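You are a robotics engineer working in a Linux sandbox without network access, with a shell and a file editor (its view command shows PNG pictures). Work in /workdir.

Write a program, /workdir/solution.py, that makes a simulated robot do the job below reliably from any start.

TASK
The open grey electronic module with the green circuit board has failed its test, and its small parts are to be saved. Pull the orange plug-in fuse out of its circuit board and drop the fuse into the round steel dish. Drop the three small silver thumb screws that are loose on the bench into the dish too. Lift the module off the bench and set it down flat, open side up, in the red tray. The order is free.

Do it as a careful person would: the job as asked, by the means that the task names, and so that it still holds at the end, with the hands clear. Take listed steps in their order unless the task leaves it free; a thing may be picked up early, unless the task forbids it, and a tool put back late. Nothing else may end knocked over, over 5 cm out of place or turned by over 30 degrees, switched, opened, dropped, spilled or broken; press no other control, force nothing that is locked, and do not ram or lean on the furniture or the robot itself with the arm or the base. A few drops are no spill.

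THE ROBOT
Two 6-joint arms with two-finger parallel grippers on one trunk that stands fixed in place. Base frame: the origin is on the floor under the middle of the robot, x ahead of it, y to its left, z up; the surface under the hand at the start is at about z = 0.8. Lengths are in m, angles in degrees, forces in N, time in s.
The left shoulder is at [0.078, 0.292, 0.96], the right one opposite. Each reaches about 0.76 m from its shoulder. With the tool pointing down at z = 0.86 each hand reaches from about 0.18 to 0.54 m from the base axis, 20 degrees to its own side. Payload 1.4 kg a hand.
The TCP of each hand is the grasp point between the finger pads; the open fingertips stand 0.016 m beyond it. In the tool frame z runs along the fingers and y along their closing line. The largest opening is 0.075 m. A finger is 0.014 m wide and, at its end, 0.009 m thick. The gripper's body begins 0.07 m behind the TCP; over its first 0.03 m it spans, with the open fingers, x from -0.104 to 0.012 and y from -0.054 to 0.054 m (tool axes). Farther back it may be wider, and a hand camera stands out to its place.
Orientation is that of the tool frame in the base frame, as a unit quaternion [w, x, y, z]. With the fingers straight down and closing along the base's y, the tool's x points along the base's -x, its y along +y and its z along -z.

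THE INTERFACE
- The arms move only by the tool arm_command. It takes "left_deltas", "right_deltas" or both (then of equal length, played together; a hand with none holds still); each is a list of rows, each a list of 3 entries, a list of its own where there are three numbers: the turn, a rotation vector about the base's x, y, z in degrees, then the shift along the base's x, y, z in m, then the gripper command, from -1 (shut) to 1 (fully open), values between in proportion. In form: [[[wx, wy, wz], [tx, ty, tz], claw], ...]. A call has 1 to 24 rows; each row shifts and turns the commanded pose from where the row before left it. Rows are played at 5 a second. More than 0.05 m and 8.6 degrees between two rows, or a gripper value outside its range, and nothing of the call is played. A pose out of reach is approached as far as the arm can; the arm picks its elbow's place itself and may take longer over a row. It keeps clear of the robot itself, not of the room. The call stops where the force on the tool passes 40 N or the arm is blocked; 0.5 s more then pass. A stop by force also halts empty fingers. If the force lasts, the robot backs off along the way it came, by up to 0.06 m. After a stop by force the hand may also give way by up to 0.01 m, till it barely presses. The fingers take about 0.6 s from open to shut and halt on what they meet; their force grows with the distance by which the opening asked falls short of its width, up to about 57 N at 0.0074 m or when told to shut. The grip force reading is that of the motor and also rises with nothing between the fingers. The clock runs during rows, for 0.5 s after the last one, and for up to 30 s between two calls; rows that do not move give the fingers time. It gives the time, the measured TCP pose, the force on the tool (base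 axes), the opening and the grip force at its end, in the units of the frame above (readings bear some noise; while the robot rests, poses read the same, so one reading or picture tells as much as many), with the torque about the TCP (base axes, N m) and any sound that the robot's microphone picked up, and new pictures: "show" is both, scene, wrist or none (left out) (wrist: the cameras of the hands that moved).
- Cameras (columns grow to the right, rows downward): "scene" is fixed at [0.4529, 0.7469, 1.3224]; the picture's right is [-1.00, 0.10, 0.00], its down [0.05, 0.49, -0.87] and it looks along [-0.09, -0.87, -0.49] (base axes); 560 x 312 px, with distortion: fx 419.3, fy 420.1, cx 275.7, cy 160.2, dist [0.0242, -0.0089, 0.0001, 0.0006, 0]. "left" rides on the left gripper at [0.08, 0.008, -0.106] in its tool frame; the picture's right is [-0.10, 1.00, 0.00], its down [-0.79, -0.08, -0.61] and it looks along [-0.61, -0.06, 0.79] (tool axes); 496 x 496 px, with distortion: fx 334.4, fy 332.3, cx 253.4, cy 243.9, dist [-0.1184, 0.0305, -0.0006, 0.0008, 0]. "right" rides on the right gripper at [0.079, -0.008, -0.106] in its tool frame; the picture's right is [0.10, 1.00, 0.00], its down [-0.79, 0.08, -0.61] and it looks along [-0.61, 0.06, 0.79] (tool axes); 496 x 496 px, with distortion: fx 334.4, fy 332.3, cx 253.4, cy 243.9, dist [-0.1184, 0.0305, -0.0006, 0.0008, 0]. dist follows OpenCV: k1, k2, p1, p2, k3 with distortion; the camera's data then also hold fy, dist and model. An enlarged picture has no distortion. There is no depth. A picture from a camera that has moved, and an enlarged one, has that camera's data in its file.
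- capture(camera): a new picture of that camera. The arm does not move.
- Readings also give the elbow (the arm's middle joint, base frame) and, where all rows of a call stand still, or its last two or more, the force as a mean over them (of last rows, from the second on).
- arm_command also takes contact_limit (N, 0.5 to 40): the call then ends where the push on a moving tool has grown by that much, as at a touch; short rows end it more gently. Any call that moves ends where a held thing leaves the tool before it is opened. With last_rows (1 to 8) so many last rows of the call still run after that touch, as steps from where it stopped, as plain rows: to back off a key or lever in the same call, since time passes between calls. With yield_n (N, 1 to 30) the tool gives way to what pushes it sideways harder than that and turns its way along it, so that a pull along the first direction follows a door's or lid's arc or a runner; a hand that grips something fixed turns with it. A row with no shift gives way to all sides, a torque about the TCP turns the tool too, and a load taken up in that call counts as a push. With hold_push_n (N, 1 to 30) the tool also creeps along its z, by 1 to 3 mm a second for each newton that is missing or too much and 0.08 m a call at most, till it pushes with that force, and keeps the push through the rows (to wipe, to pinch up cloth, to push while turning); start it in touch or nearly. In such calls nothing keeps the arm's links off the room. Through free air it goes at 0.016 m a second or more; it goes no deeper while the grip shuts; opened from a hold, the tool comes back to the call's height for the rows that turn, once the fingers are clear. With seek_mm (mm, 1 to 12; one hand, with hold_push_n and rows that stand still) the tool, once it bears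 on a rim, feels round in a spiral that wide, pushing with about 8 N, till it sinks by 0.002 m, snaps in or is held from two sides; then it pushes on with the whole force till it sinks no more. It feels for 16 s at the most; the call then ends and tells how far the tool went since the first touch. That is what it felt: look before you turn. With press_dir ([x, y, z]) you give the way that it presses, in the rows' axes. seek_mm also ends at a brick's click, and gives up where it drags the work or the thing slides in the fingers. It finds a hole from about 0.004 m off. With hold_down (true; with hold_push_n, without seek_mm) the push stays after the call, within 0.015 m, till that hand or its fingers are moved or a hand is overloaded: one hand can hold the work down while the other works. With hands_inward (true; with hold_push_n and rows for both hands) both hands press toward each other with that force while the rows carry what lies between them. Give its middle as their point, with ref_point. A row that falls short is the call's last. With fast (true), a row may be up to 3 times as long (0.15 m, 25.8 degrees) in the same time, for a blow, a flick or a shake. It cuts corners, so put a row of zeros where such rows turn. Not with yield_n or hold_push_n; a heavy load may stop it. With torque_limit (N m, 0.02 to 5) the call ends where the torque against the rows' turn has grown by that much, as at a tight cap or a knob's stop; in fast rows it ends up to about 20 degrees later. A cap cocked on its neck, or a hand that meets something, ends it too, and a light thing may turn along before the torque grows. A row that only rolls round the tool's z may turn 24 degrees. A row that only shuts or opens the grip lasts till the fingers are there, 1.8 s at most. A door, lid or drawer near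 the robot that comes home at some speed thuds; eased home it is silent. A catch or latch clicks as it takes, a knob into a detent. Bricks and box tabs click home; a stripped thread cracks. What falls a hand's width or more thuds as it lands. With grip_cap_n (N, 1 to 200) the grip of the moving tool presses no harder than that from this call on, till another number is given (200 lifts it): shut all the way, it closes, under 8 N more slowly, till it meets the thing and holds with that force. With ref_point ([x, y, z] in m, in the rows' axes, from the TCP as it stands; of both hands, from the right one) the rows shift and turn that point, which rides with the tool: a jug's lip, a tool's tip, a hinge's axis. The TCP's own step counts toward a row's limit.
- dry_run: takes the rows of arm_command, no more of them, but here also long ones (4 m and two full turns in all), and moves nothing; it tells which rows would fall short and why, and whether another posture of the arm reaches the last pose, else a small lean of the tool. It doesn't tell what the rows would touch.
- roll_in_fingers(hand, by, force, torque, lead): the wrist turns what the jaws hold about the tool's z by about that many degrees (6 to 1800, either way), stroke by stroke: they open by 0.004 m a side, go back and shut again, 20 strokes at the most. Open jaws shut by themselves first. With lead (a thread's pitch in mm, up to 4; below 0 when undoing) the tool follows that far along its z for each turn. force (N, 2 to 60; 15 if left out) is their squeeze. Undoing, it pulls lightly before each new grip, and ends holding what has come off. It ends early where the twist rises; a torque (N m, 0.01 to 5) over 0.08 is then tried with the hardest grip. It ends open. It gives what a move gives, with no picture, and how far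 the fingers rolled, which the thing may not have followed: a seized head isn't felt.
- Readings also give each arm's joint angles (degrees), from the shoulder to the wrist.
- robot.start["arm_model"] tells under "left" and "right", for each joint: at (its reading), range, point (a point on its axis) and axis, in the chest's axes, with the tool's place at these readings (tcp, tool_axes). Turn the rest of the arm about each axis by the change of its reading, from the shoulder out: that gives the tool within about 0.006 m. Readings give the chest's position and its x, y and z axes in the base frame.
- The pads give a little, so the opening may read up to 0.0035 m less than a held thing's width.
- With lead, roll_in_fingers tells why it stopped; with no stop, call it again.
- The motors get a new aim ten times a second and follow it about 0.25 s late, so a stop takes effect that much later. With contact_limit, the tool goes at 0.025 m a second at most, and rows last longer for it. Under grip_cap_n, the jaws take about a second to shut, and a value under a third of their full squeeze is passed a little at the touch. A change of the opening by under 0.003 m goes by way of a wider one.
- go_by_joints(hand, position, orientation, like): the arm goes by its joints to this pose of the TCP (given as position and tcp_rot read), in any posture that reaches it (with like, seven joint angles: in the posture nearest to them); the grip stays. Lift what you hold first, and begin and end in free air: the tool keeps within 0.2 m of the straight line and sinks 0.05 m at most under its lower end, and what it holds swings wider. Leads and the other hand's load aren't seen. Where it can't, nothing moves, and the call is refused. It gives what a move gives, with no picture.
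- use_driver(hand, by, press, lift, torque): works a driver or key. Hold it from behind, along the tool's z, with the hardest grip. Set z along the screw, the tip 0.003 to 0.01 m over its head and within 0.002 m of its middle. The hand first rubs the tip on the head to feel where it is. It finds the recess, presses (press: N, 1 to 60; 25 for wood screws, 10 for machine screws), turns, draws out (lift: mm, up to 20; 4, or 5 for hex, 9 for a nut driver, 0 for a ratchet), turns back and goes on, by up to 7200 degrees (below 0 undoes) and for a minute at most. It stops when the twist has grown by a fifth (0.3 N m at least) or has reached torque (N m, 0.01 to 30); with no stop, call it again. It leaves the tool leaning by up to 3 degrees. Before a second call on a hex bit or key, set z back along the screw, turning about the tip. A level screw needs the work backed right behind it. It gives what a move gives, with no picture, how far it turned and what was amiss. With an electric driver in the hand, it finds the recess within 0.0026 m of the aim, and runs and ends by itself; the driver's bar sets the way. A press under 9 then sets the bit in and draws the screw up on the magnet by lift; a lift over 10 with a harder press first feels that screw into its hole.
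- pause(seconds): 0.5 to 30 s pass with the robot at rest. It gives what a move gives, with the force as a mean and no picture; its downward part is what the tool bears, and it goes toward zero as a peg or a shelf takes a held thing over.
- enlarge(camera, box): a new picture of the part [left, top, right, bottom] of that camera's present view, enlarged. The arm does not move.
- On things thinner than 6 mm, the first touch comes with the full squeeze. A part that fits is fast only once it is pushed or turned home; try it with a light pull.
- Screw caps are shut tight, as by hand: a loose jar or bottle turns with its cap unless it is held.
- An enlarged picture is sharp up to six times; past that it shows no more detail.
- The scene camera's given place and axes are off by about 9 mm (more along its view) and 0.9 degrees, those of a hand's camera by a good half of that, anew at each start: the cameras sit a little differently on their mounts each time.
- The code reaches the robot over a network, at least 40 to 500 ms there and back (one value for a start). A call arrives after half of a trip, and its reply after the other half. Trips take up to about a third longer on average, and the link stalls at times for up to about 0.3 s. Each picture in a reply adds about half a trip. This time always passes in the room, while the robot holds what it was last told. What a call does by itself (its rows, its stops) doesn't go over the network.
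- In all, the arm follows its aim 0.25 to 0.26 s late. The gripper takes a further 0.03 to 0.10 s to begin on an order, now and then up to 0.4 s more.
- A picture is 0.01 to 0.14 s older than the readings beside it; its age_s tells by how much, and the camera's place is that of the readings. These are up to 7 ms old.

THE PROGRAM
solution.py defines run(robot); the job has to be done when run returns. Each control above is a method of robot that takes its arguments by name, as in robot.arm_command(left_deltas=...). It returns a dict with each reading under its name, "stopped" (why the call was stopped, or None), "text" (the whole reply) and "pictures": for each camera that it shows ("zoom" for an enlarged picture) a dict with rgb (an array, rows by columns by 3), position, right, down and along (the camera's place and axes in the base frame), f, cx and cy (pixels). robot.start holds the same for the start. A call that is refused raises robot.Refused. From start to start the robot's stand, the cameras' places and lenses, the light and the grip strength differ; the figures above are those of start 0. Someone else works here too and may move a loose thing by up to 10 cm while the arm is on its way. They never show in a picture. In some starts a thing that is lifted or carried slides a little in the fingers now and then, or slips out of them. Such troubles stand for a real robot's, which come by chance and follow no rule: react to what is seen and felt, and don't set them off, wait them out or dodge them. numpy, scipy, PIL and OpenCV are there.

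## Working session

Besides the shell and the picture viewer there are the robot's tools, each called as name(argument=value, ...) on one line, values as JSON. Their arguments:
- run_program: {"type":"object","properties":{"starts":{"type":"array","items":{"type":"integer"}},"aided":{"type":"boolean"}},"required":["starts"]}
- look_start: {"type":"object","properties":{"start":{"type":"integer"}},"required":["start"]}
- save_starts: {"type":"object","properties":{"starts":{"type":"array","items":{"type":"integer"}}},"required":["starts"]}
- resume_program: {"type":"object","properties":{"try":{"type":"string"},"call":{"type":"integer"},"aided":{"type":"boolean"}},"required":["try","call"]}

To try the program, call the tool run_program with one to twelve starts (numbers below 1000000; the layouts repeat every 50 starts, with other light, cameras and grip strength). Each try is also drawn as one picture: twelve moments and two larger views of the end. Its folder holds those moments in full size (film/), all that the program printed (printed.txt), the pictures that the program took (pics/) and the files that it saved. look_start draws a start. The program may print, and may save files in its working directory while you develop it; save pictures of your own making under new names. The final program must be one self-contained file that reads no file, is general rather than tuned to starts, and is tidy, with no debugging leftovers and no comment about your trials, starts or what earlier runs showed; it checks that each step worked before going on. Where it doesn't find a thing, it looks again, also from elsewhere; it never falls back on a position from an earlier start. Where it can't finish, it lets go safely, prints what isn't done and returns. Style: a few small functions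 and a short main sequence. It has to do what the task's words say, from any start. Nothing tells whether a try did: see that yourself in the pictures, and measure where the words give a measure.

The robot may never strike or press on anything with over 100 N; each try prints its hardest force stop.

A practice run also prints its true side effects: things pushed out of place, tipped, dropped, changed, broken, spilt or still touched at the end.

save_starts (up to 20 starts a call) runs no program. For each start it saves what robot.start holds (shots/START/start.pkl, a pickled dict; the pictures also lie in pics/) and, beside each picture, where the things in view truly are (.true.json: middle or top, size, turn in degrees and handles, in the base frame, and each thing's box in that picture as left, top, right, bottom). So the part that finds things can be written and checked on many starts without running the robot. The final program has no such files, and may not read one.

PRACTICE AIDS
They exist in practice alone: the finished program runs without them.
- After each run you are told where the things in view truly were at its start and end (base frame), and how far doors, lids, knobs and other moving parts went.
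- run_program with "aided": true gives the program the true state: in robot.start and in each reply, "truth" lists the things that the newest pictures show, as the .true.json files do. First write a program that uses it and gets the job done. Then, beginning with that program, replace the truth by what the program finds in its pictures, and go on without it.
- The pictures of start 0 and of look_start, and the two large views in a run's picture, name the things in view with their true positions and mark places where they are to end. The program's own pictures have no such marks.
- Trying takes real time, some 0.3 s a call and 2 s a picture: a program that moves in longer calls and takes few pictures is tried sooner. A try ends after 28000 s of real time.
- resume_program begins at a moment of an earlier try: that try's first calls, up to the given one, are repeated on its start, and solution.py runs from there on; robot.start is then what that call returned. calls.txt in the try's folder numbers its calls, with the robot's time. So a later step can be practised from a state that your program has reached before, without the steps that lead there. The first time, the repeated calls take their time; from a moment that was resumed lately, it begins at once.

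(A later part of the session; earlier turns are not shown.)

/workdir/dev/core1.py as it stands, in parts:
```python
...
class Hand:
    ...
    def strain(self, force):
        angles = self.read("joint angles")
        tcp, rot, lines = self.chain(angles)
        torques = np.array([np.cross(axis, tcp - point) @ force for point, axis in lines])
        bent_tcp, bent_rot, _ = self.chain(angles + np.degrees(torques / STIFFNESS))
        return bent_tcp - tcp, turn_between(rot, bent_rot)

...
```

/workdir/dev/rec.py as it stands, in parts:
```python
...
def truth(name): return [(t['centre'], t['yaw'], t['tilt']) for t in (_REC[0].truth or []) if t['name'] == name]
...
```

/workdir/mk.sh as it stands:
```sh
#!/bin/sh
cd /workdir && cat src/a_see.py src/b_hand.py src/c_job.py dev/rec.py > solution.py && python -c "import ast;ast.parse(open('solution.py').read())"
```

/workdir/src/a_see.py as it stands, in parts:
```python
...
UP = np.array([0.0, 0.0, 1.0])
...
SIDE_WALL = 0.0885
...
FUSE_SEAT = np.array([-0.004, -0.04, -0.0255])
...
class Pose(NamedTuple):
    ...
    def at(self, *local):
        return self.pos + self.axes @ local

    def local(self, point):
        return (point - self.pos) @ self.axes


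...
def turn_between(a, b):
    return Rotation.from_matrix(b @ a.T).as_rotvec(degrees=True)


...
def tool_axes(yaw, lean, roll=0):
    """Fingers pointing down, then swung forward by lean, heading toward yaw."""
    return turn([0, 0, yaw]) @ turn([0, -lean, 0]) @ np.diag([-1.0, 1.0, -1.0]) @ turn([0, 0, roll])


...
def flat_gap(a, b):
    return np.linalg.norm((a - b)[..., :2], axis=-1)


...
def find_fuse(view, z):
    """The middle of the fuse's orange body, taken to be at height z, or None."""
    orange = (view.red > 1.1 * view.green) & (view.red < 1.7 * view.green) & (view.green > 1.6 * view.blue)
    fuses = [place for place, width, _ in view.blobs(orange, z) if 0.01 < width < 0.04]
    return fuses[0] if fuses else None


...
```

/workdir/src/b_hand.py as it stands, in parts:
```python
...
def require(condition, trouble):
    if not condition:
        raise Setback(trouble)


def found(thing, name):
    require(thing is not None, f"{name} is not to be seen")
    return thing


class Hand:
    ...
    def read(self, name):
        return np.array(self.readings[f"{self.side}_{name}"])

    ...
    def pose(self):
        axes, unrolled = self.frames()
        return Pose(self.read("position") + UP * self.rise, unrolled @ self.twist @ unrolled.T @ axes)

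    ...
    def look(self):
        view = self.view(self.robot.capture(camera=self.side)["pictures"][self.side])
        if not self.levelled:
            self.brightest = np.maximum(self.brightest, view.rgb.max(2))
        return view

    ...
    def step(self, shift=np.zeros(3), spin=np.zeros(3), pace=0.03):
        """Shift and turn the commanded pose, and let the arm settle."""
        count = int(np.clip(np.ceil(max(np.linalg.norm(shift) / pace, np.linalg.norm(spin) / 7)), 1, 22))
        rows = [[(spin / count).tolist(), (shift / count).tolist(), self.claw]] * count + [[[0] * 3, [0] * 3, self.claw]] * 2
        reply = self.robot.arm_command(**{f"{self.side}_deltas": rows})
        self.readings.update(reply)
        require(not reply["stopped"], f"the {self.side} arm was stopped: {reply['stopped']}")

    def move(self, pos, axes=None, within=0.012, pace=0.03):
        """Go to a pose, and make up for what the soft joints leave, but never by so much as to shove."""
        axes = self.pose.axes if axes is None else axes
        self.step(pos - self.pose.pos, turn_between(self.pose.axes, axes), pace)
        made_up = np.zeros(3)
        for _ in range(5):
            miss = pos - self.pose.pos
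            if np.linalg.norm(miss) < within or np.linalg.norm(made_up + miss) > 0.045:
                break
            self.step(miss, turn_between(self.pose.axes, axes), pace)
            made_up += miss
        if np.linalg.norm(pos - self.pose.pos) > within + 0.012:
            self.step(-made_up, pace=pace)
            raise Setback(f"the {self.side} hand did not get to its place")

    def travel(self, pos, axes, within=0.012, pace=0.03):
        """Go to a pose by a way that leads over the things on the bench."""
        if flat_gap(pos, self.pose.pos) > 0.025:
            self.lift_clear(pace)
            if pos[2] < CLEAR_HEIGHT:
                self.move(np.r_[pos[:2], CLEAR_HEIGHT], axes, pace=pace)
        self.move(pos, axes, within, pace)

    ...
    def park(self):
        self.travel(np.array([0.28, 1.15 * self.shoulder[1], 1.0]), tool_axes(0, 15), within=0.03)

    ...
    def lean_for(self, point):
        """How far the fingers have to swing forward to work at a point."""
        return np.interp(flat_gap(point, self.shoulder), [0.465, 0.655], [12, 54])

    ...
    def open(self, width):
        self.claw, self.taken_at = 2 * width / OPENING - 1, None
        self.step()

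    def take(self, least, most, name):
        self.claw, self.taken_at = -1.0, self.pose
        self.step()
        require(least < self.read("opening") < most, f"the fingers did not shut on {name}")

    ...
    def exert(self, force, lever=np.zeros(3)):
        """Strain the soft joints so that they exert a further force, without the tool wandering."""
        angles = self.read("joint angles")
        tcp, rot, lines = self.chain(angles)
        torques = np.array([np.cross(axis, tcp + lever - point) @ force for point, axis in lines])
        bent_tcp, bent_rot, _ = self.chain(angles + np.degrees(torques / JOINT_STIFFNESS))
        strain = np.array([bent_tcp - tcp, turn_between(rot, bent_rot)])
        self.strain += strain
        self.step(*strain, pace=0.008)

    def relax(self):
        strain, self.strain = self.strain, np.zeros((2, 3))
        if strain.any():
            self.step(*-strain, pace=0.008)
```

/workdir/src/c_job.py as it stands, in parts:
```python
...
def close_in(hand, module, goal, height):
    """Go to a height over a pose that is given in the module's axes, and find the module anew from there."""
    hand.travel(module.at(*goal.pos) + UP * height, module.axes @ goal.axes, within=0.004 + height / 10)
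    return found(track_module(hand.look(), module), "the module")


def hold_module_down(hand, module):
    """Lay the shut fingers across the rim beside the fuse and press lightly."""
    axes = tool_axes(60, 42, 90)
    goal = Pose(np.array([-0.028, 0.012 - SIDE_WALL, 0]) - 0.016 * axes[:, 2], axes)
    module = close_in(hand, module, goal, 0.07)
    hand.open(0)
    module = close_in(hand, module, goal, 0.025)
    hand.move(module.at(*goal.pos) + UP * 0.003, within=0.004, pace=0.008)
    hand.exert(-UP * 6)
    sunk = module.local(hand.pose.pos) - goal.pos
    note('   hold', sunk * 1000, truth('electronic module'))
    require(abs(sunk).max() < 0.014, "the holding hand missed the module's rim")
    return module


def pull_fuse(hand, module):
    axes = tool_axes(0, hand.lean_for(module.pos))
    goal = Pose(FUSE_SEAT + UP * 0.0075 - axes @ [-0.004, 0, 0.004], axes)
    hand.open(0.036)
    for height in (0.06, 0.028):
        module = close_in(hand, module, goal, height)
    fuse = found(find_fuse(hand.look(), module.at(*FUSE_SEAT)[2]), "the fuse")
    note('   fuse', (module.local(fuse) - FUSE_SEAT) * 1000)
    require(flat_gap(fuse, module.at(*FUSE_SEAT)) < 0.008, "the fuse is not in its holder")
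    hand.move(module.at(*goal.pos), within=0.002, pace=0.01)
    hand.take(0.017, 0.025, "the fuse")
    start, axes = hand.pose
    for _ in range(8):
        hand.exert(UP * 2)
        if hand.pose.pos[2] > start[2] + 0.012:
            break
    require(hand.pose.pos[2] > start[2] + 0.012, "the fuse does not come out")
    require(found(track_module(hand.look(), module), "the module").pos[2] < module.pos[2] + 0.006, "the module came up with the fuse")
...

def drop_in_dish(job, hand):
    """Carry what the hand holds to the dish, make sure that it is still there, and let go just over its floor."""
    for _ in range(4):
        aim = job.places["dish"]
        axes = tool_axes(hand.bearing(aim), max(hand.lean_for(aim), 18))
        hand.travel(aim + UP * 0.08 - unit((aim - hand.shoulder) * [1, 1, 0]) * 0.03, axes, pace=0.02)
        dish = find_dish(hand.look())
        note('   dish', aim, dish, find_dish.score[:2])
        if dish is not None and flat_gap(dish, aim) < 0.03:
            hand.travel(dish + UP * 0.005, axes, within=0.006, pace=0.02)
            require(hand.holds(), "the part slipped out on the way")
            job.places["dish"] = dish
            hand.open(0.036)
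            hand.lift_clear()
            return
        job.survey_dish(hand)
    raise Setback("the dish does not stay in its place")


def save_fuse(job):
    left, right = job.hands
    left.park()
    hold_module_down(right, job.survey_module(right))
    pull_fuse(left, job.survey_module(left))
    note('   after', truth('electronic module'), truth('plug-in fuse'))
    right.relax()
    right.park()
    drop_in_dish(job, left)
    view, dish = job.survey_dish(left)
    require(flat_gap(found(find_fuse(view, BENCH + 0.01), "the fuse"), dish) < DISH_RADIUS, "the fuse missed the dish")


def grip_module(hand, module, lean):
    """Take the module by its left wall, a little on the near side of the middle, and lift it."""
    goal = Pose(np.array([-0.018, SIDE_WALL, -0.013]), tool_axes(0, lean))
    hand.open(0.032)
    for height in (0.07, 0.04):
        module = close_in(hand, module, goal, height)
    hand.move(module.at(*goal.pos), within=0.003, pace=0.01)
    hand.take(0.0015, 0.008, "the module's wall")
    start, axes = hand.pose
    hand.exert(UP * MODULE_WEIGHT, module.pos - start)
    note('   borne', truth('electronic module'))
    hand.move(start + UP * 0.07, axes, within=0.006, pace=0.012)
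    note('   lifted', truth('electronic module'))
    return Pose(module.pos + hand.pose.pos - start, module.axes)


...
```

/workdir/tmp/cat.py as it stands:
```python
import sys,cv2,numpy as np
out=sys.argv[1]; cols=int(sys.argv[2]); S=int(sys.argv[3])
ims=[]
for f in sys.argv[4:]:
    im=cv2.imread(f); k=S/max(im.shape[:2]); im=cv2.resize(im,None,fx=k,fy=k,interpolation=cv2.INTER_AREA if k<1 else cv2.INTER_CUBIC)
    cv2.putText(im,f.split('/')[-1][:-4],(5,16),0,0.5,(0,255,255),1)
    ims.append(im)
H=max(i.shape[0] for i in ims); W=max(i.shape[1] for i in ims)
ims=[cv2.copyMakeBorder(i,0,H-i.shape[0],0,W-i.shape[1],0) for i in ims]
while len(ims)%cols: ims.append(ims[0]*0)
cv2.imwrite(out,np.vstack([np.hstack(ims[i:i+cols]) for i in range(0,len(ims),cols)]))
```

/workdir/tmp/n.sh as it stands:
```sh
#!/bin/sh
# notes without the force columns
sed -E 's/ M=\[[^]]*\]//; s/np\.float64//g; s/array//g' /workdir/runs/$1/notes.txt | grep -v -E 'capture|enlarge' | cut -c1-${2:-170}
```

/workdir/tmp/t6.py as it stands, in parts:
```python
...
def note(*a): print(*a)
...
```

View /workdir/tmp/a.png

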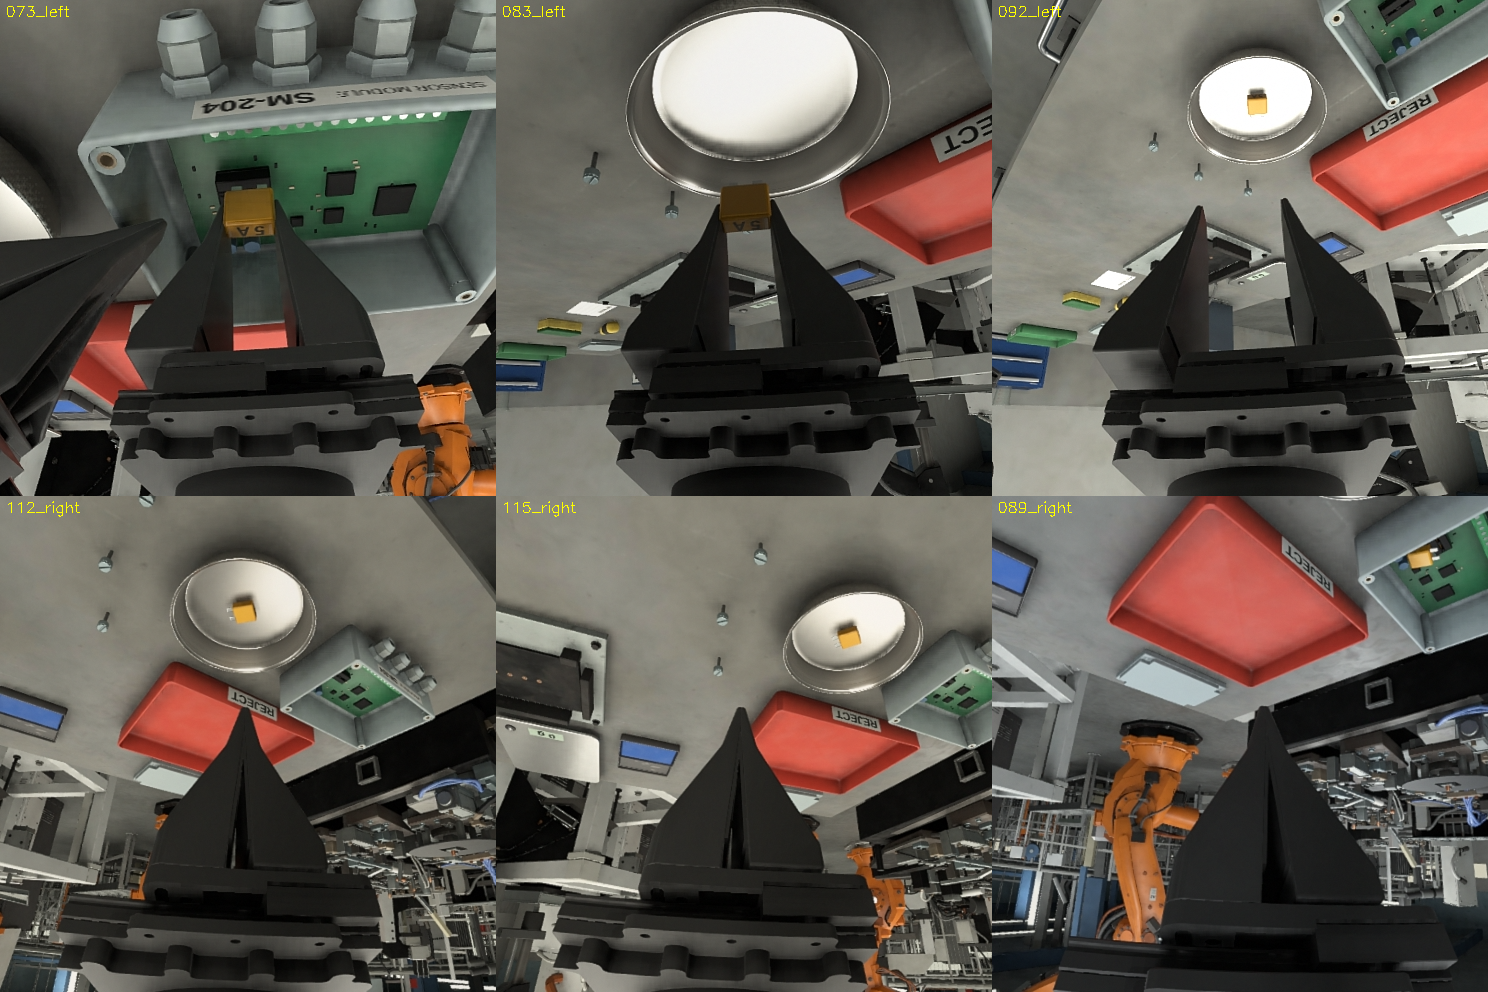

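```bash
cd /workdir && P=runs/012_start3/pics; python tmp/cat.py tmp/a.png 3 420 $P/104_left.png $P/106_left.png $(ls runs/012_start0/pics/*.png | sed -n '25p')
```

```text
(no output)
```

View /workdir/tmp/a.png

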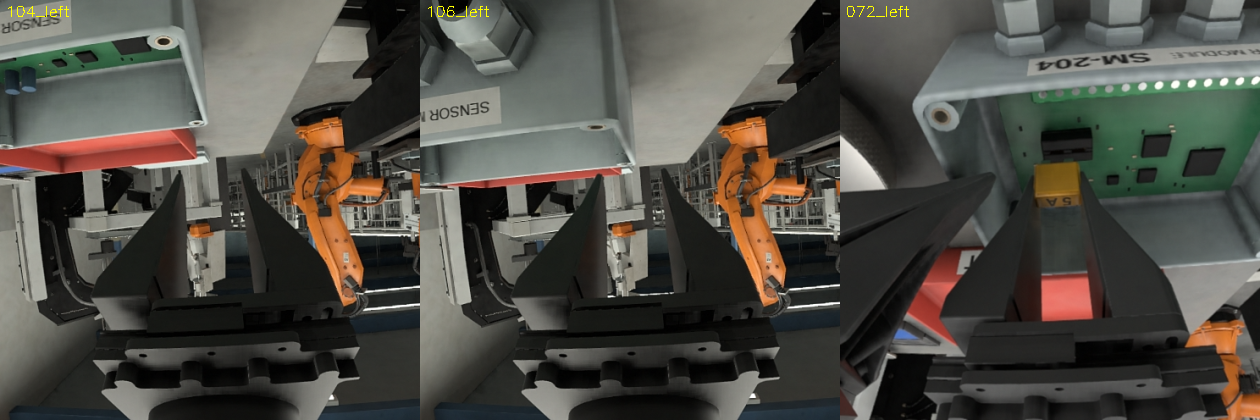

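```bash
cd /workdir && python - <<'EOF'
b=open('src/b_hand.py').read()
old=b[b.index('    def move('):b.index('    def travel(')]
new='''    def move(self, pos, axes=None, within=0.012, pace=0.03):
        """Go to a pose and make up for what the soft joints leave; what has no effect is taken back."""
        axes = self.pose.axes if axes is None else axes
        self.step(pos - self.pose.pos, turn_between(self.pose.axes, axes), pace)
        idle = np.zeros(3)
        for _ in range(5):
            miss = pos - self.pose.pos
            if np.linalg.norm(miss) < within or np.linalg.norm(idle) > 0.022:
                break
            self.step(miss, turn_between(self.pose.axes, axes), pace)
            idle += pos - self.pose.pos
        if np.linalg.norm(pos - self.pose.pos) > within:
            self.step(-0.7 * idle, pace=pace)
        require(np.linalg.norm(pos - self.pose.pos) < within + 0.012, f"the {self.side} hand did not get to its place")

'''
b=b.replace(old,new)
b=b.replace('''{reply['stopped']}")
''','''{reply['stopped']}")
        return reply.get("heard") or ""
''')
b=b.replace("        self.step(*strain, pace=0.008)\n","        return self.step(*strain, pace=0.008)\n")
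open('src/b_hand.py','w').write(b)

c=open('src/c_job.py').read()
old=c[c.index('def hold_module_down'):c.index('def drop_in_dish')]
new='''def hold_module_down(hand, module):
    """Lay the shut fingers across the rim beside the fuse and press lightly."""
    axes = tool_axes(60, 54, 90)
    goal = Pose(np.array([-0.032, 0.012 - SIDE_WALL, 0]) - 0.016 * axes[:, 2], axes)
    module = close_in(hand, module, goal, 0.08)
    hand.open(0)
    module = close_in(hand, module, goal, 0.035)
    hand.move(module.at(*goal.pos) + UP * 0.005, within=0.005, pace=0.008)
    hand.exert(-UP * 6)
    sunk = module.local(hand.pose.pos) - goal.pos
    note('   hold', sunk * 1000, truth('electronic module'))
    require(abs(sunk).max() < 0.012, "the holding hand missed the module's rim")


def pull_fuse(hand, module):
    axes = tool_axes(0, hand.lean_for(module.pos))
    goal = Pose(FUSE_SEAT + UP * 0.0085 - axes @ [-0.004, 0, 0.004], axes)
    hand.open(0.033)
    for height in (0.06, 0.028):
        module = close_in(hand, module, goal, height)
    fuse = found(find_fuse(hand.look(), module.at(*FUSE_SEAT)[2]), "the fuse")
    note('   fuse', (module.local(fuse) - FUSE_SEAT) * 1000)
    require(flat_gap(fuse, module.at(*FUSE_SEAT)) < 0.008, "the fuse is not in its holder")
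    hand.move(module.at(*goal.pos), within=0.0025, pace=0.01)
    hand.take(0.017, 0.025, "the fuse")
    start, axes = hand.pose
    require(any("pop" in hand.exert(UP * 2) or hand.pose.pos[2] > start[2] + 0.015 for _ in range(9)), "the fuse does not come out")
    hand.strain[:] = 0
    hand.move(start + UP * 0.06, axes, pace=0.012)


'''
c=c.replace(old,new)
c=c.replace('''    right.relax()
    right.park()
''','''    right.relax()
    right.move(right.pose.at(0, 0, -0.06), pace=0.015)
    right.park()
''')
c=c.replace("hand.travel(dish + UP * 0.005, axes, within=0.006, pace=0.02)","hand.travel(dish + UP * 0.018, axes, within=0.009, pace=0.02)")
c=c.replace('''    for height in (0.07, 0.04):
        module = close_in(hand, module, goal, height)
''','''    module = close_in(hand, module, goal, 0.075)
''')
open('src/c_job.py','w').write(c)
EOF
./mk.sh
```

```text
(no output)
```

run_program(starts=[3,0,1], aided=true)

```text
start 3: the program ran to its end; ended at 255 s after 188 calls; force stops 0; side effects: none; picture: runs/013_start3/film.png
truly, at the start (base frame, m): electronic module middle [0.488, 0.17, 0.83], turned -90.0 degrees; plug-in fuse middle [0.496, 0.13, 0.828], turned -90.0 degrees; steel parts dish middle [0.48, -0.04, 0.821], turned -90.0 degrees; lid thumb screw middle [0.43, -0.17, 0.813], turned -90.0 degrees; lid thumb screw middle [0.51, -0.18, 0.813], turned -90.0 degrees; lid thumb screw middle [0.59, -0.16, 0.813], turned -90.0 degrees; reject tray middle [0.73, 0.07, 0.82], turned -90.0 degrees; left bench drawer middle [0.47, -0.15, 0.675], slid to 0.0 (shut 0.0, open 0.36)
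truly, at the end (base frame, m): electronic module middle [0.478, 0.162, 0.83], turned -92.0 degrees; plug-in fuse middle [0.48, -0.04, 0.819], turned -124.0 degrees; steel parts dish middle [0.48, -0.04, 0.821], turned -90.0 degrees; lid thumb screw middle [0.503, -0.05, 0.82], turned 23.0 degrees; lid thumb screw middle [0.482, -0.045, 0.83], turned -72.0 degrees; lid thumb screw middle [0.498, -0.026, 0.827], turned -45.0 degrees; reject tray middle [0.73, 0.07, 0.82], turned -90.0 degrees; left bench drawer middle [0.47, -0.15, 0.675], slid to 0.0 (shut 0.0, open 0.36)
truly, parts that move: left bench drawer slides from 0 (shut) to 360 (open) mm: 0 at the start, 0 to 0 on the way, 0 at the end; contact pins slides from 0 (shut) to 2 (open) mm: -0 at the start, -0 to -0 on the way, -0 at the end; bench scale tare button slides from 0 (shut) to 2 (open) mm: -0 at the start, -0 to -0 on the way, -0 at the end
stow_module: the module is not to be seen
not done: stow_module

start 0: the program ran to its end; ended at 234 s after 177 calls; force stops 0; side effects: none; picture: runs/013_start0/film.png
truly, at the start (base frame, m): electronic module middle [0.388, 0.22, 0.83], turned -90.0 degrees; plug-in fuse middle [0.396, 0.18, 0.828], turned -90.0 degrees; steel parts dish middle [0.38, 0.01, 0.821], turned -90.0 degrees; lid thumb screw middle [0.33, -0.12, 0.813], turned -90.0 degrees; lid thumb screw middle [0.41, -0.13, 0.813], turned -90.0 degrees; lid thumb screw middle [0.49, -0.11, 0.813], turned -90.0 degrees; reject tray middle [0.63, 0.12, 0.82], turned -90.0 degrees; left bench drawer middle [0.37, -0.1, 0.675], slid to 0.0 (shut 0.0, open 0.36); red nest clamp middle [0.61, -0.529, 1.022], turned to 95.0 degrees (shut -2.0, open 95.0);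 record card middle [0.53, -0.66, 0.8], turned -87.0 degrees; bench scale tare button middle [0.772, -0.411, 0.819], slid to -0.0 (shut 0.0, open 0.002); ink pad middle [0.81, -0.165, 0.808], turned -90.0 degrees; rubber stamp middle [0.68, -0.63, 0.839], turned -90.0 degrees
truly, at the end (base frame, m): electronic module middle [0.38, 0.218, 0.83], turned -93.0 degrees; plug-in fuse middle [0.379, 0.001, 0.819], turned -132.0 degrees; steel parts dish middle [0.38, 0.01, 0.821], turned -90.0 degrees; lid thumb screw middle [0.395, 0.024, 0.82], turned -76.0 degrees; lid thumb screw middle [0.349, -0.027, 0.82], turned -51.0 degrees; lid thumb screw middle [0.366, -0.033, 0.82], turned 167.0 degrees; reject tray middle [0.63, 0.12, 0.82], turned -90.0 degrees; red nest clamp middle [0.61, -0.529, 1.022], turned to 95.0 degrees (shut -2.0, open 95.0)
truly, parts that move: left bench drawer slides from 0 (shut) to 360 (open) mm: 0 at the start, 0 to 0 on the way, 0 at the end; red nest clamp turns from -2 (shut) to 95 (open) degrees: 95 at the start, 95 to 95 on the way, 95 at the end; bench scale tare button slides from 0 (shut) to 2 (open) mm: -0 at the start, -0 to -0 on the way, -0 at the end
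stow_module: the left arm was stopped: stopped in row 8 (left hand): the held thing left the tool; the commanded pose is now the measured one
not done: stow_module

start 1: the program ran to its end; ended at 307 s after 186 calls; force stops 0; side effects: none; picture: runs/013_start1/film.png
truly, at the start (base frame, m): electronic module middle [0.438, 0.12, 0.83], turned -90.0 degrees; plug-in fuse middle [0.446, 0.08, 0.828], turned -90.0 degrees; steel parts dish middle [0.43, -0.09, 0.821], turned -90.0 degrees; lid thumb screw middle [0.38, -0.22, 0.813], turned -90.0 degrees; lid thumb screw middle [0.46, -0.23, 0.813], turned -90.0 degrees; lid thumb screw middle [0.54, -0.21, 0.813], turned -90.0 degrees; reject tray middle [0.68, 0.02, 0.82], turned -90.0 degrees; left bench drawer middle [0.42, -0.2, 0.675], slid to 0.0 (shut 0.0, open 0.36)
truly, at the end (base frame, m): electronic module middle [0.667, 0.018, 0.834], turned -90.0 degrees; plug-in fuse middle [0.43, -0.082, 0.819], turned -133.0 degrees; steel parts dish middle [0.43, -0.09, 0.821], turned -90.0 degrees; lid thumb screw middle [0.425, -0.139, 0.82], turned -25.0 degrees; lid thumb screw middle [0.402, -0.121, 0.82], turned -44.0 degrees; lid thumb screw middle [0.422, -0.106, 0.827], turned -81.0 degrees; reject tray middle [0.68, 0.02, 0.82], turned -90.0 degrees; left bench drawer middle [0.42, -0.2, 0.675], slid to 0.0 (shut 0.0, open 0.36)
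truly, parts that move: left bench drawer slides from 0 (shut) to 360 (open) mm: 0 at the start, 0 to 0 on the way, 0 at the end; contact pins slides from 0 (shut) to 2 (open) mm: -0 at the start, -0 to -0 on the way, -0 at the end; bench scale tare button slides from 0 (shut) to 2 (open) mm: -0 at the start, -0 to -0 on the way, -0 at the end; red nest clamp turns from -2 (shut) to 95 (open) degrees: 95 at the start, 95 to 95 on the way, 95 at the end
```

```bash
cd /workdir && sh tmp/n.sh 013_start3 150 | sed -n '/== save_fuse/,/== save_screws/p' | grep -v -E 'search|   module' | sed -n '4,32p;44,62p'; echo;  sh tmp/n.sh 013_start0 260 | sed -n '/== stow_module/,/== save_screws/p' | tail -n +7 | head -16; grep -E 'hold|after' runs/013_start*/notes.txt
```

```text
  #28 t=41 R d=[98.0, 46.0, -118.0] p=[470.3, 85.3, 951.2] rv=[53.2, -14.3, -26.6] F=[0.3, 0.2, 1.7] op=74.9 gf=0 
   track 3 0.8 [0.5112 0.1702 0.8557] [-1.1  1.2 -1.7]
  #30 t=43 R d=[0.0, 0.0, 0.0] p=[470.5, 84.7, 950.0] rv=[53.3, -14.1, -26.6] F=[-1.8, -0.8, 1.6] op=0.3 gf=43 
  #31 t=44 R d=[-0.0, -1.0, -53.0] p=[469.5, 81.7, 898.4] rv=[52.1, -13.7, -28.9] F=[-0.8, -0.2, 2.3] op=0.3 gf=44 
   track 2 0.1 [0.5114 0.1723 0.856 ] [-1.1  1.3 -1.5]
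  #33 t=46 R d=[1.0, 4.0, -31.0] p=[473.0, 87.2, 869.5] rv=[52.4, -13.9, -29.0] F=[-0.1, -1.3, 2.8] op=0.3 gf=43 
  #34 t=49 R d=[-19.0, -19.0, -48.0] p=[473.2, 88.2, 866.1] rv=[51.9, -13.8, -29.2] F=[-2.1, -2.3, 8.4] op=0.3 gf=43 
   hold [2.2128 2.2722 3.639 ] [([0.488, 0.17, 0.83], -90.0, 0)]
  #35 t=52 L d=[136.0, -182.0, 41.0] p=[414.6, 163.0, 1041.9] rv=[-2.4, -21.3, 0.0] F=[-4.2, 2.2, -3.5] op=75.2 gf=0 
  #38 t=54 L d=[0.0, 0.0, 0.0] p=[414.6, 162.9, 1042.0] rv=[-2.3, -21.6, 0.2] F=[-0.5, 1.1, -0.5] op=33.2 gf=0 
  #39 t=56 L d=[84.0, -34.0, -130.0] p=[501.6, 129.1, 912.3] rv=[-0.9, -12.4, 0.8] F=[0.1, -0.5, 1.1] op=33.2 gf=0 
  #40 t=58 L d=[-3.0, 0.0, -10.0] p=[496.6, 130.4, 894.7] rv=[-1.0, -11.0, 0.9] F=[4.2, -0.7, 0.6] op=33.2 gf=0 
   track 2 0.4 [0.504  0.1698 0.8605] [0.2 0.1 0.6]
  #42 t=59 L d=[-1.0, -1.0, -24.0] p=[496.7, 128.8, 869.2] rv=[-1.3, -11.4, 0.9] F=[4.4, -1.0, 0.1] op=33.2 gf=0 
   track 2 0.1 [0.5036 0.1684 0.8612] [0.3 0.  0.6]
   fuse [-1.8436 -0.6071  0.003 ]
  #45 t=61 L d=[-1.0, -0.0, -25.0] p=[496.3, 128.8, 848.7] rv=[-1.7, -12.3, 0.8] F=[6.4, -2.1, 0.5] op=33.1 gf=0 
  #46 t=62 L d=[-1.0, -0.0, -5.0] p=[496.3, 128.7, 847.7] rv=[-1.6, -12.2, 1.1] F=[-0.1, 1.5, -0.4] op=33.1 gf=0 
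  #47 t=64 L d=[-1.0, -0.0, -4.0] p=[496.0, 128.3, 847.4] rv=[-1.6, -12.1, 1.0] F=[-3.3, 2.1, 0.9] op=33.1 gf=0 
  #48 t=65 L d=[-1.0, 0.0, -4.0] p=[495.7, 128.2, 845.7] rv=[-1.3, -11.4, 0.9] F=[-3.5, 2.2, 1.1] op=33.1 gf=0 
  #49 t=66 L d=[0.0, 0.0, 0.0] p=[496.1, 127.7, 845.7] rv=[-1.5, -11.5, 1.0] F=[-2.8, 1.8, 1.5] op=20.3 gf=58 
  #50 t=67 L d=[3.0, -1.0, 7.0] p=[496.7, 128.5, 847.1] rv=[-1.4, -11.4, 0.8] F=[2.1, -0.5, 1.5] op=20.3 gf=58 {'heard': 'pop'}
  #51 t=69 L d=[-1.0, -1.0, 59.0] p=[492.9, 128.9, 893.3] rv=[-0.8, -9.9, 0.8] F=[-1.1, 0.4, -2.2] op=20.3 gf=58 
  #52 t=71 L d=[3.0, -1.0, 12.0] p=[495.8, 126.9, 906.8] rv=[-1.7, -11.5, 1.3] F=[3.9, -1.3, 0.0] op=20.3 gf=57 
   after [([0.488, 0.17, 0.83], -90.0, 0)] [([0.495, 0.129, 0.888], -90.0, 0)]
  #53 t=73 R d=[19.0, 19.0, 48.0] p=[473.7, 89.4, 867.5] rv=[52.4, -13.8, -29.2] F=[-0.5, -0.3, 1.5] op=0.3 gf=43 
  #54 t=75 R d=[-25.0, -41.0, 36.0] p=[449.2, 48.1, 892.1] rv=[51.2, -13.6, -29.8] F=[2.9, 2.7, -1.6] op=0.3 gf=43 
  #55 t=76 R d=[0.0, 0.0, 17.0] p=[445.6, 45.4, 904.2] rv=[50.3, -12.8, -30.1] F=[-0.3, -0.2, -2.4] op=0.3 gf=44 
  #56 t=80 R d=[-166.0, -390.0, 90.0] p=[280.6, -341.7, 1001.0] rv=[2.2, -13.7, 0.7] F=[0.4, 1.0, -1.9] op=0.3 gf=43 
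  #70 t=101 L d=[43.0, 127.0, -14.0] p=[414.3, 163.6, 1051.0] rv=[-1.5, -22.1, 0.1] F=[-2.4, 1.4, -0.9] op=35.7 gf=0 
  #73 t=103 L d=[0.0, 0.0, 0.0] p=[414.1, 163.7, 1050.3] rv=[-1.4, -21.8, 0.1] F=[-3.6, 1.0, -2.5] op=31.4 gf=0 
  #74 t=105 L d=[72.0, 88.0, -132.0] p=[489.1, 251.8, 921.4] rv=[-2.3, -54.4, -1.1] F=[1.2, -0.1, 1.6] op=31.4 gf=0 
   track 3 0.2 [0.5015 0.1602 0.8632] [-0.  -0.1 -1.6]
  #76 t=108 L d=[-3.0, -3.0, -75.0] p=[485.1, 249.4, 843.9] rv=[-2.4, -54.1, -1.3] F=[-1.5, 0.6, 1.4] op=31.4 gf=0 
  #77 t=109 L d=[1.0, -0.0, 3.0] p=[484.8, 249.6, 843.9] rv=[-2.3, -54.1, -1.2] F=[0.6, 0.8, -0.2] op=31.4 gf=0 
  #78 t=110 L d=[1.0, -0.0, 3.0] p=[484.2, 249.6, 843.2] rv=[-2.1, -53.6, -1.2] F=[-0.4, 0.7, -2.6] op=31.4 gf=0 
  #79 t=111 L d=[2.0, -0.0, 4.0] p=[485.8, 248.7, 845.3] rv=[-2.3, -54.3, -0.7] F=[2.2, 0.3, -3.3] op=31.4 gf=0 
  #80 t=113 L d=[0.0, 0.0, 0.0] p=[486.2, 248.7, 845.5] rv=[-2.3, -54.5, -1.0] F=[1.7, 0.1, -0.2] op=4.0 gf=58 
  #81 t=115 L d=[19.0, -6.0, 26.0] p=[486.9, 247.7, 846.9] rv=[-2.5, -54.7, -0.8] F=[1.9, 0.4, -3.6] op=4.0 gf=58 
   borne [([0.483, 0.162, 0.83], -92.0, 0)]
  #82 t=117 L d=[-1.0, 1.0, 69.0] p=[481.5, 251.0, 903.1] rv=[-1.5, -52.8, -0.9] F=[-0.2, -0.2, -7.8] op=4.0 gf=58 
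  #83 t=118 L d=[5.0, -2.0, 12.0] p=[487.1, 249.4, 913.6] rv=[-1.8, -53.9, -1.1] F=[-0.5, 0.2, -7.8] op=4.0 gf=58 
   lifted [([0.483, 0.164, 0.895], -92.0, 1)]
  #84 t=124 L d=[242.0, -96.0, -3.0] p=[733.7, 155.7, 904.7] rv=[-1.3, -54.6, -1.3] F=[-5.0, 3.0, -4.4] op=4.0 gf=58 
  #85 t=125 L d=[-5.0, -2.0, 6.0] p=[729.7, 153.6, 907.2] rv=[-1.2, -53.7, -0.8] F=[6.5, -1.2, -5.9] op=4.0 gf=58 
   steered [([0.725, 0.069, 0.884], -92.0, 2)]
SETBACK the module is not to be seen
  #88 t=131 L d=[-244.0, 95.0, 4.0] p=[483.4, 243.5, 924.2] rv=[-2.5, -53.9, 0.5] F=[3.9, -1.5, -4.1] op=4.0 gf=58 

   search left module [0.4056 0.2211 0.8601] [0.3962 0.2263 0.825 ]
   module left [0.407  0.2207 0.8603] [ 0.0318  0.1436 -3.0595]
  #77 t=108 L d=[0.0, 0.0, 0.0] p=[353.6, 211.1, 1030.5] rv=[-0.5, -12.0, -0.2] F=[3.8, -1.6, 1.7] op=31.6 gf=0 
  #78 t=110 L d=[40.0, 99.0, -115.0] p=[394.2, 309.9, 918.5] rv=[-0.3, -31.6, -2.7] F=[2.2, -0.4, 1.7] op=31.6 gf=0 
   track 3 0.2 [0.4075 0.2169 0.8582] [ 0.5 -0.2 -2.8]
  #80 t=113 L d=[-0.0, -4.0, -79.0] p=[396.2, 307.8, 840.4] rv=[-0.3, -31.9, -2.9] F=[0.2, 2.1, 2.0] op=31.6 gf=0 
  #81 t=114 L d=[-2.0, -2.0, -1.0] p=[393.7, 305.4, 838.0] rv=[-0.6, -31.7, -2.6] F=[0.0, 1.5, 1.4] op=31.6 gf=0 
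  #82 t=115 L d=[0.0, 0.0, 0.0] p=[393.8, 304.3, 837.8] rv=[-0.9, -31.7, -2.6] F=[-0.6, 1.5, 1.4] op=3.9 gf=57 
  #83 t=117 L d=[14.0, -5.0, 12.0] p=[394.1, 303.5, 838.3] rv=[-1.2, -31.9, -2.6] F=[1.5, 2.2, -2.6] op=3.9 gf=57 
   borne [([0.39, 0.217, 0.83], -92.0, 0)]
  #84 t=119 L d=[-0.0, 1.0, 69.0] p=[403.2, 303.0, 911.6] rv=[-1.5, -34.0, -2.1] F=[0.7, 0.4, -0.9] op=0.0 gf=44 {'stopped in row 8 (left hand)': 'the held thing left the tool; the commanded pose is now the measured one', 'stopped': 'stopped in row 8 (left han
SETBACK the left arm was stopped: stopped in row 8 (left hand): the held thing left the tool; the commanded pose is now the measured one
  #85 t=121 L d=[-14.0, 5.0, -12.0] p=[392.0, 307.4, 903.4] rv=[-0.2, -31.6, -2.2] F=[0.0, 1.2, 1.3] op=0.0 gf=44 
  #86 t=122 L d=[0.0, 0.0, 0.0] p=[391.9, 307.7, 903.3] rv=[0.0, -31.5, -2.2] F=[0.0, 0.1, 1.6] op=32.0 gf=0 
  #87 t=124 L d=[-112.0, 37.0, 90.0] p=[273.2, 344.2, 988.9] rv=[-0.9, -10.3, -0.3] F=[-1.4, -0.5, -2.0] op=32.0 gf=0 
  #88 t=128 R d=[-155.0, -313.0, -75.0] p=[284.2, -346.4, 1004.9] rv=[-1.3, -17.8, 0.2] F=[2.6, -0.5, 1.6] op=0.0 gf=38 
runs/013_start0/notes.txt:   hold [ -4.3825 -10.5996 -11.1393] [([0.388, 0.22, 0.83], -90.0, 0)]
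runs/013_start0/notes.txt:   after [([0.392, 0.219, 0.888], -90.0, 1)] [([0.4, 0.178, 0.887], -90.0, 0)]
runs/013_start1/notes.txt:   hold [ 0.823  -1.2231  3.8035] [([0.438, 0.12, 0.83], -90.0, 0)]
runs/013_start1/notes.txt:   after [([0.438, 0.12, 0.83], -90.0, 0)] [([0.444, 0.081, 0.877], -90.0, 1)]
runs/013_start3/notes.txt:   hold [2.2128 2.2722 3.639 ] [([0.488, 0.17, 0.83], -90.0, 0)]
runs/013_start3/notes.txt:   after [([0.488, 0.17, 0.83], -90.0, 0)] [([0.495, 0.129, 0.888], -90.0, 0)]
```

```bash
cd /workdir && sh tmp/n.sh 013_start0 170 | sed -n '/== save_fuse/,/== stow/p' | head -44; P=runs/013_start0/pics; python tmp/cat.py tmp/a.png 3 496 $(ls $P/*.png | sed -n '18,23p')
```

```text
== save_fuse
  #24 t=32 L d=[-61.0, 128.0, -36.0] p=[276.9, 347.7, 991.8] rv=[0.6, -11.6, 0.1] F=[2.2, 0.2, 1.6] op=74.9 gf=0 
  #25 t=36 R d=[15.0, 423.0, 66.0] p=[296.0, 75.5, 1070.3] rv=[16.0, -29.4, 55.9] F=[-2.7, -4.7, -3.7] op=75.2 gf=0 
   search right module [0.3957 0.2228 0.8498] [0.3997 0.246  0.825 ]
   module right [0.4059 0.2313 0.8594] [-0.1278 -0.1261 -1.0489]
  #28 t=41 R d=[70.0, 69.0, -117.0] p=[365.1, 148.9, 956.3] rv=[52.0, -17.3, -28.0] F=[2.0, 2.8, 1.1] op=75.2 gf=0 
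   track 3 7.8 [0.4102 0.2348 0.8733] [ 4.3 -2.7 -2.4]
  #30 t=43 R d=[0.0, 0.0, 0.0] p=[365.3, 148.9, 956.1] rv=[52.0, -17.2, -28.2] F=[0.4, 0.2, 1.5] op=0.0 gf=38 
  #31 t=44 R d=[2.0, -0.0, -43.0] p=[367.8, 149.1, 912.8] rv=[54.2, -16.5, -29.2] F=[-0.7, -0.2, 2.0] op=0.0 gf=38 
   track 3 18.3 [0.391  0.2205 0.8847] [ 5.5  5.5 -5. ]
  #33 t=46 R d=[-22.0, -13.0, -14.0] p=[347.2, 134.9, 888.2] rv=[53.3, -15.7, -29.4] F=[3.8, 4.0, -1.8] op=0.0 gf=38 
  #34 t=48 R d=[-2.0, 1.0, 11.0] p=[345.7, 135.7, 897.3] rv=[54.3, -16.5, -29.2] F=[2.8, 2.0, -0.5] op=0.0 gf=38 
  #35 t=50 R d=[-17.0, -25.0, -51.0] p=[339.3, 126.7, 882.5] rv=[51.2, -15.4, -29.7] F=[0.4, 1.7, 1.9] op=0.0 gf=38 
   hold [ -4.3825 -10.5996 -11.1393] [([0.388, 0.22, 0.83], -90.0, 0)]
  #36 t=52 L d=[76.0, -125.0, 33.0] p=[350.9, 223.9, 1028.0] rv=[-1.4, -11.7, -0.6] F=[-3.7, 1.1, -3.4] op=74.9 gf=0 
   search left module [0.4059 0.2313 0.8594] [0.395  0.2327 0.825 ]
   module left [0.4056 0.2211 0.8601] [ 0.0065  0.12   -0.5855]
  #39 t=55 L d=[0.0, 0.0, 0.0] p=[351.0, 223.9, 1028.1] rv=[-1.4, -11.7, -0.3] F=[-1.8, 0.8, -1.1] op=32.5 gf=0 
  #40 t=57 L d=[45.0, -43.0, -120.0] p=[398.5, 178.2, 911.6] rv=[-0.1, -9.3, -0.8] F=[0.8, 1.1, 1.1] op=32.5 gf=0 
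  #41 t=58 L d=[-2.0, 3.0, -12.0] p=[396.0, 180.0, 898.0] rv=[0.1, -8.3, -0.6] F=[0.2, -0.4, 1.3] op=32.5 gf=0 
   track 2 0.4 [0.405  0.2228 0.8617] [ 0.1  0.  -0.3]
  #43 t=60 L d=[0.0, 3.0, -29.0] p=[395.9, 183.5, 867.9] rv=[0.8, -8.7, -0.3] F=[1.1, 0.3, 2.2] op=32.5 gf=0 
   track 2 0.0 [0.4049 0.2235 0.8619] [ 0.2  0.  -0.3]
   fuse [-1.9825 -0.307   0.0002]
  #46 t=62 L d=[0.0, 0.0, -27.0] p=[397.2, 183.6, 842.0] rv=[0.8, -8.8, -0.1] F=[0.0, -0.1, 1.3] op=32.5 gf=0 
  #47 t=63 L d=[0.0, 0.0, 0.0] p=[397.4, 183.4, 841.9] rv=[0.8, -8.9, -0.2] F=[-0.8, 0.5, 2.8] op=20.7 gf=57 
  #48 t=65 L d=[2.0, -1.0, 4.0] p=[397.6, 183.5, 842.0] rv=[0.7, -8.9, -0.1] F=[-1.8, -0.6, 0.3] op=20.7 gf=57 
  #49 t=66 L d=[2.0, -1.0, 4.0] p=[397.7, 183.5, 842.2] rv=[0.7, -8.9, -0.1] F=[0.0, -0.8, -1.4] op=20.7 gf=57 
  #50 t=67 L d=[2.0, -1.0, 4.0] p=[397.7, 183.3, 842.3] rv=[0.7, -9.1, -0.1] F=[0.3, -0.2, -3.1] op=20.7 gf=57 
  #51 t=68 L d=[2.0, -1.0, 4.0] p=[397.6, 183.0, 842.3] rv=[0.6, -8.9, -0.1] F=[0.0, -0.9, -3.9] op=20.7 gf=57 
  #52 t=69 L d=[2.0, -1.0, 4.0] p=[398.6, 182.5, 843.0] rv=[0.6, -9.2, -0.1] F=[2.8, -1.4, -4.7] op=20.7 gf=57 
  #53 t=71 L d=[2.0, -1.0, 4.0] p=[398.9, 180.8, 845.0] rv=[0.0, -9.4, -0.2] F=[0.8, 0.3, -7.1] op=20.7 gf=56 
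  #54 t=72 L d=[3.0, -1.0, 4.0] p=[401.1, 179.9, 849.5] rv=[-0.6, -10.0, -0.1] F=[0.3, -0.7, -6.8] op=20.7 gf=57 
  #55 t=73 L d=[3.0, -1.0, 4.0] p=[403.8, 178.6, 854.0] rv=[-0.9, -10.8, -0.1] F=[-0.6, -0.1, -7.6] op=20.7 gf=57 
  #56 t=74 L d=[3.0, -1.0, 4.0] p=[405.8, 178.2, 857.8] rv=[-1.1, -11.4, -0.1] F=[0.2, -1.7, -7.1] op=20.7 gf=57 
  #57 t=76 L d=[-8.0, 5.0, 44.0] p=[401.1, 181.1, 901.3] rv=[0.3, -9.3, -0.3] F=[-0.2, 1.1, -7.5] op=20.7 gf=57 
   after [([0.392, 0.219, 0.888], -90.0, 1)] [([0.4, 0.178, 0.887], -90.0, 0)]
  #58 t=79 R d=[17.0, 25.0, 51.0] p=[343.0, 131.5, 891.4] rv=[53.3, -16.3, -29.4] F=[0.8, 0.5, -2.3] op=0.0 gf=38 {'heard': 'pop'}
  #59 t=80 R d=[-28.0, -42.0, 32.0] p=[318.1, 94.5, 934.6] rv=[55.0, -17.0, -29.6] F=[1.8, 2.5, -1.1] op=0.0 gf=38 
  #60 t=82 R d=[-3.0, -5.0, -11.0] p=[314.5, 89.6, 926.1] rv=[53.7, -16.3, -29.6] F=[0.3, 1.1, 0.1] op=0.0 gf=38 
  #61 t=86 R d=[-34.0, -435.0, 78.0] p=[277.4, -349.8, 1002.5] rv=[-2.9, -14.4, -0.1] F=[-1.5, 0.5, -1.4] op=0.0 gf=39 
  #62 t=88 L d=[-60.0, -133.0, 2.0] p=[346.7, 51.6, 922.3] rv=[-4.9, -14.9, -40.5] F=[-2.0, 2.9, -2.2] op=20.7 gf=57 
   dish [0.3677 0.0285 0.842 ] [0.3844 0.0048 0.842 ] ((0.5510164649457342), (0.07599))
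  #64 t=91 L d=[38.0, -47.0, -14.0] p=[384.2, 3.3, 908.5] rv=[-6.1, -14.8, -41.7] F=[-6.8, 6.7, -2.2] op=20.7 gf=57 
```

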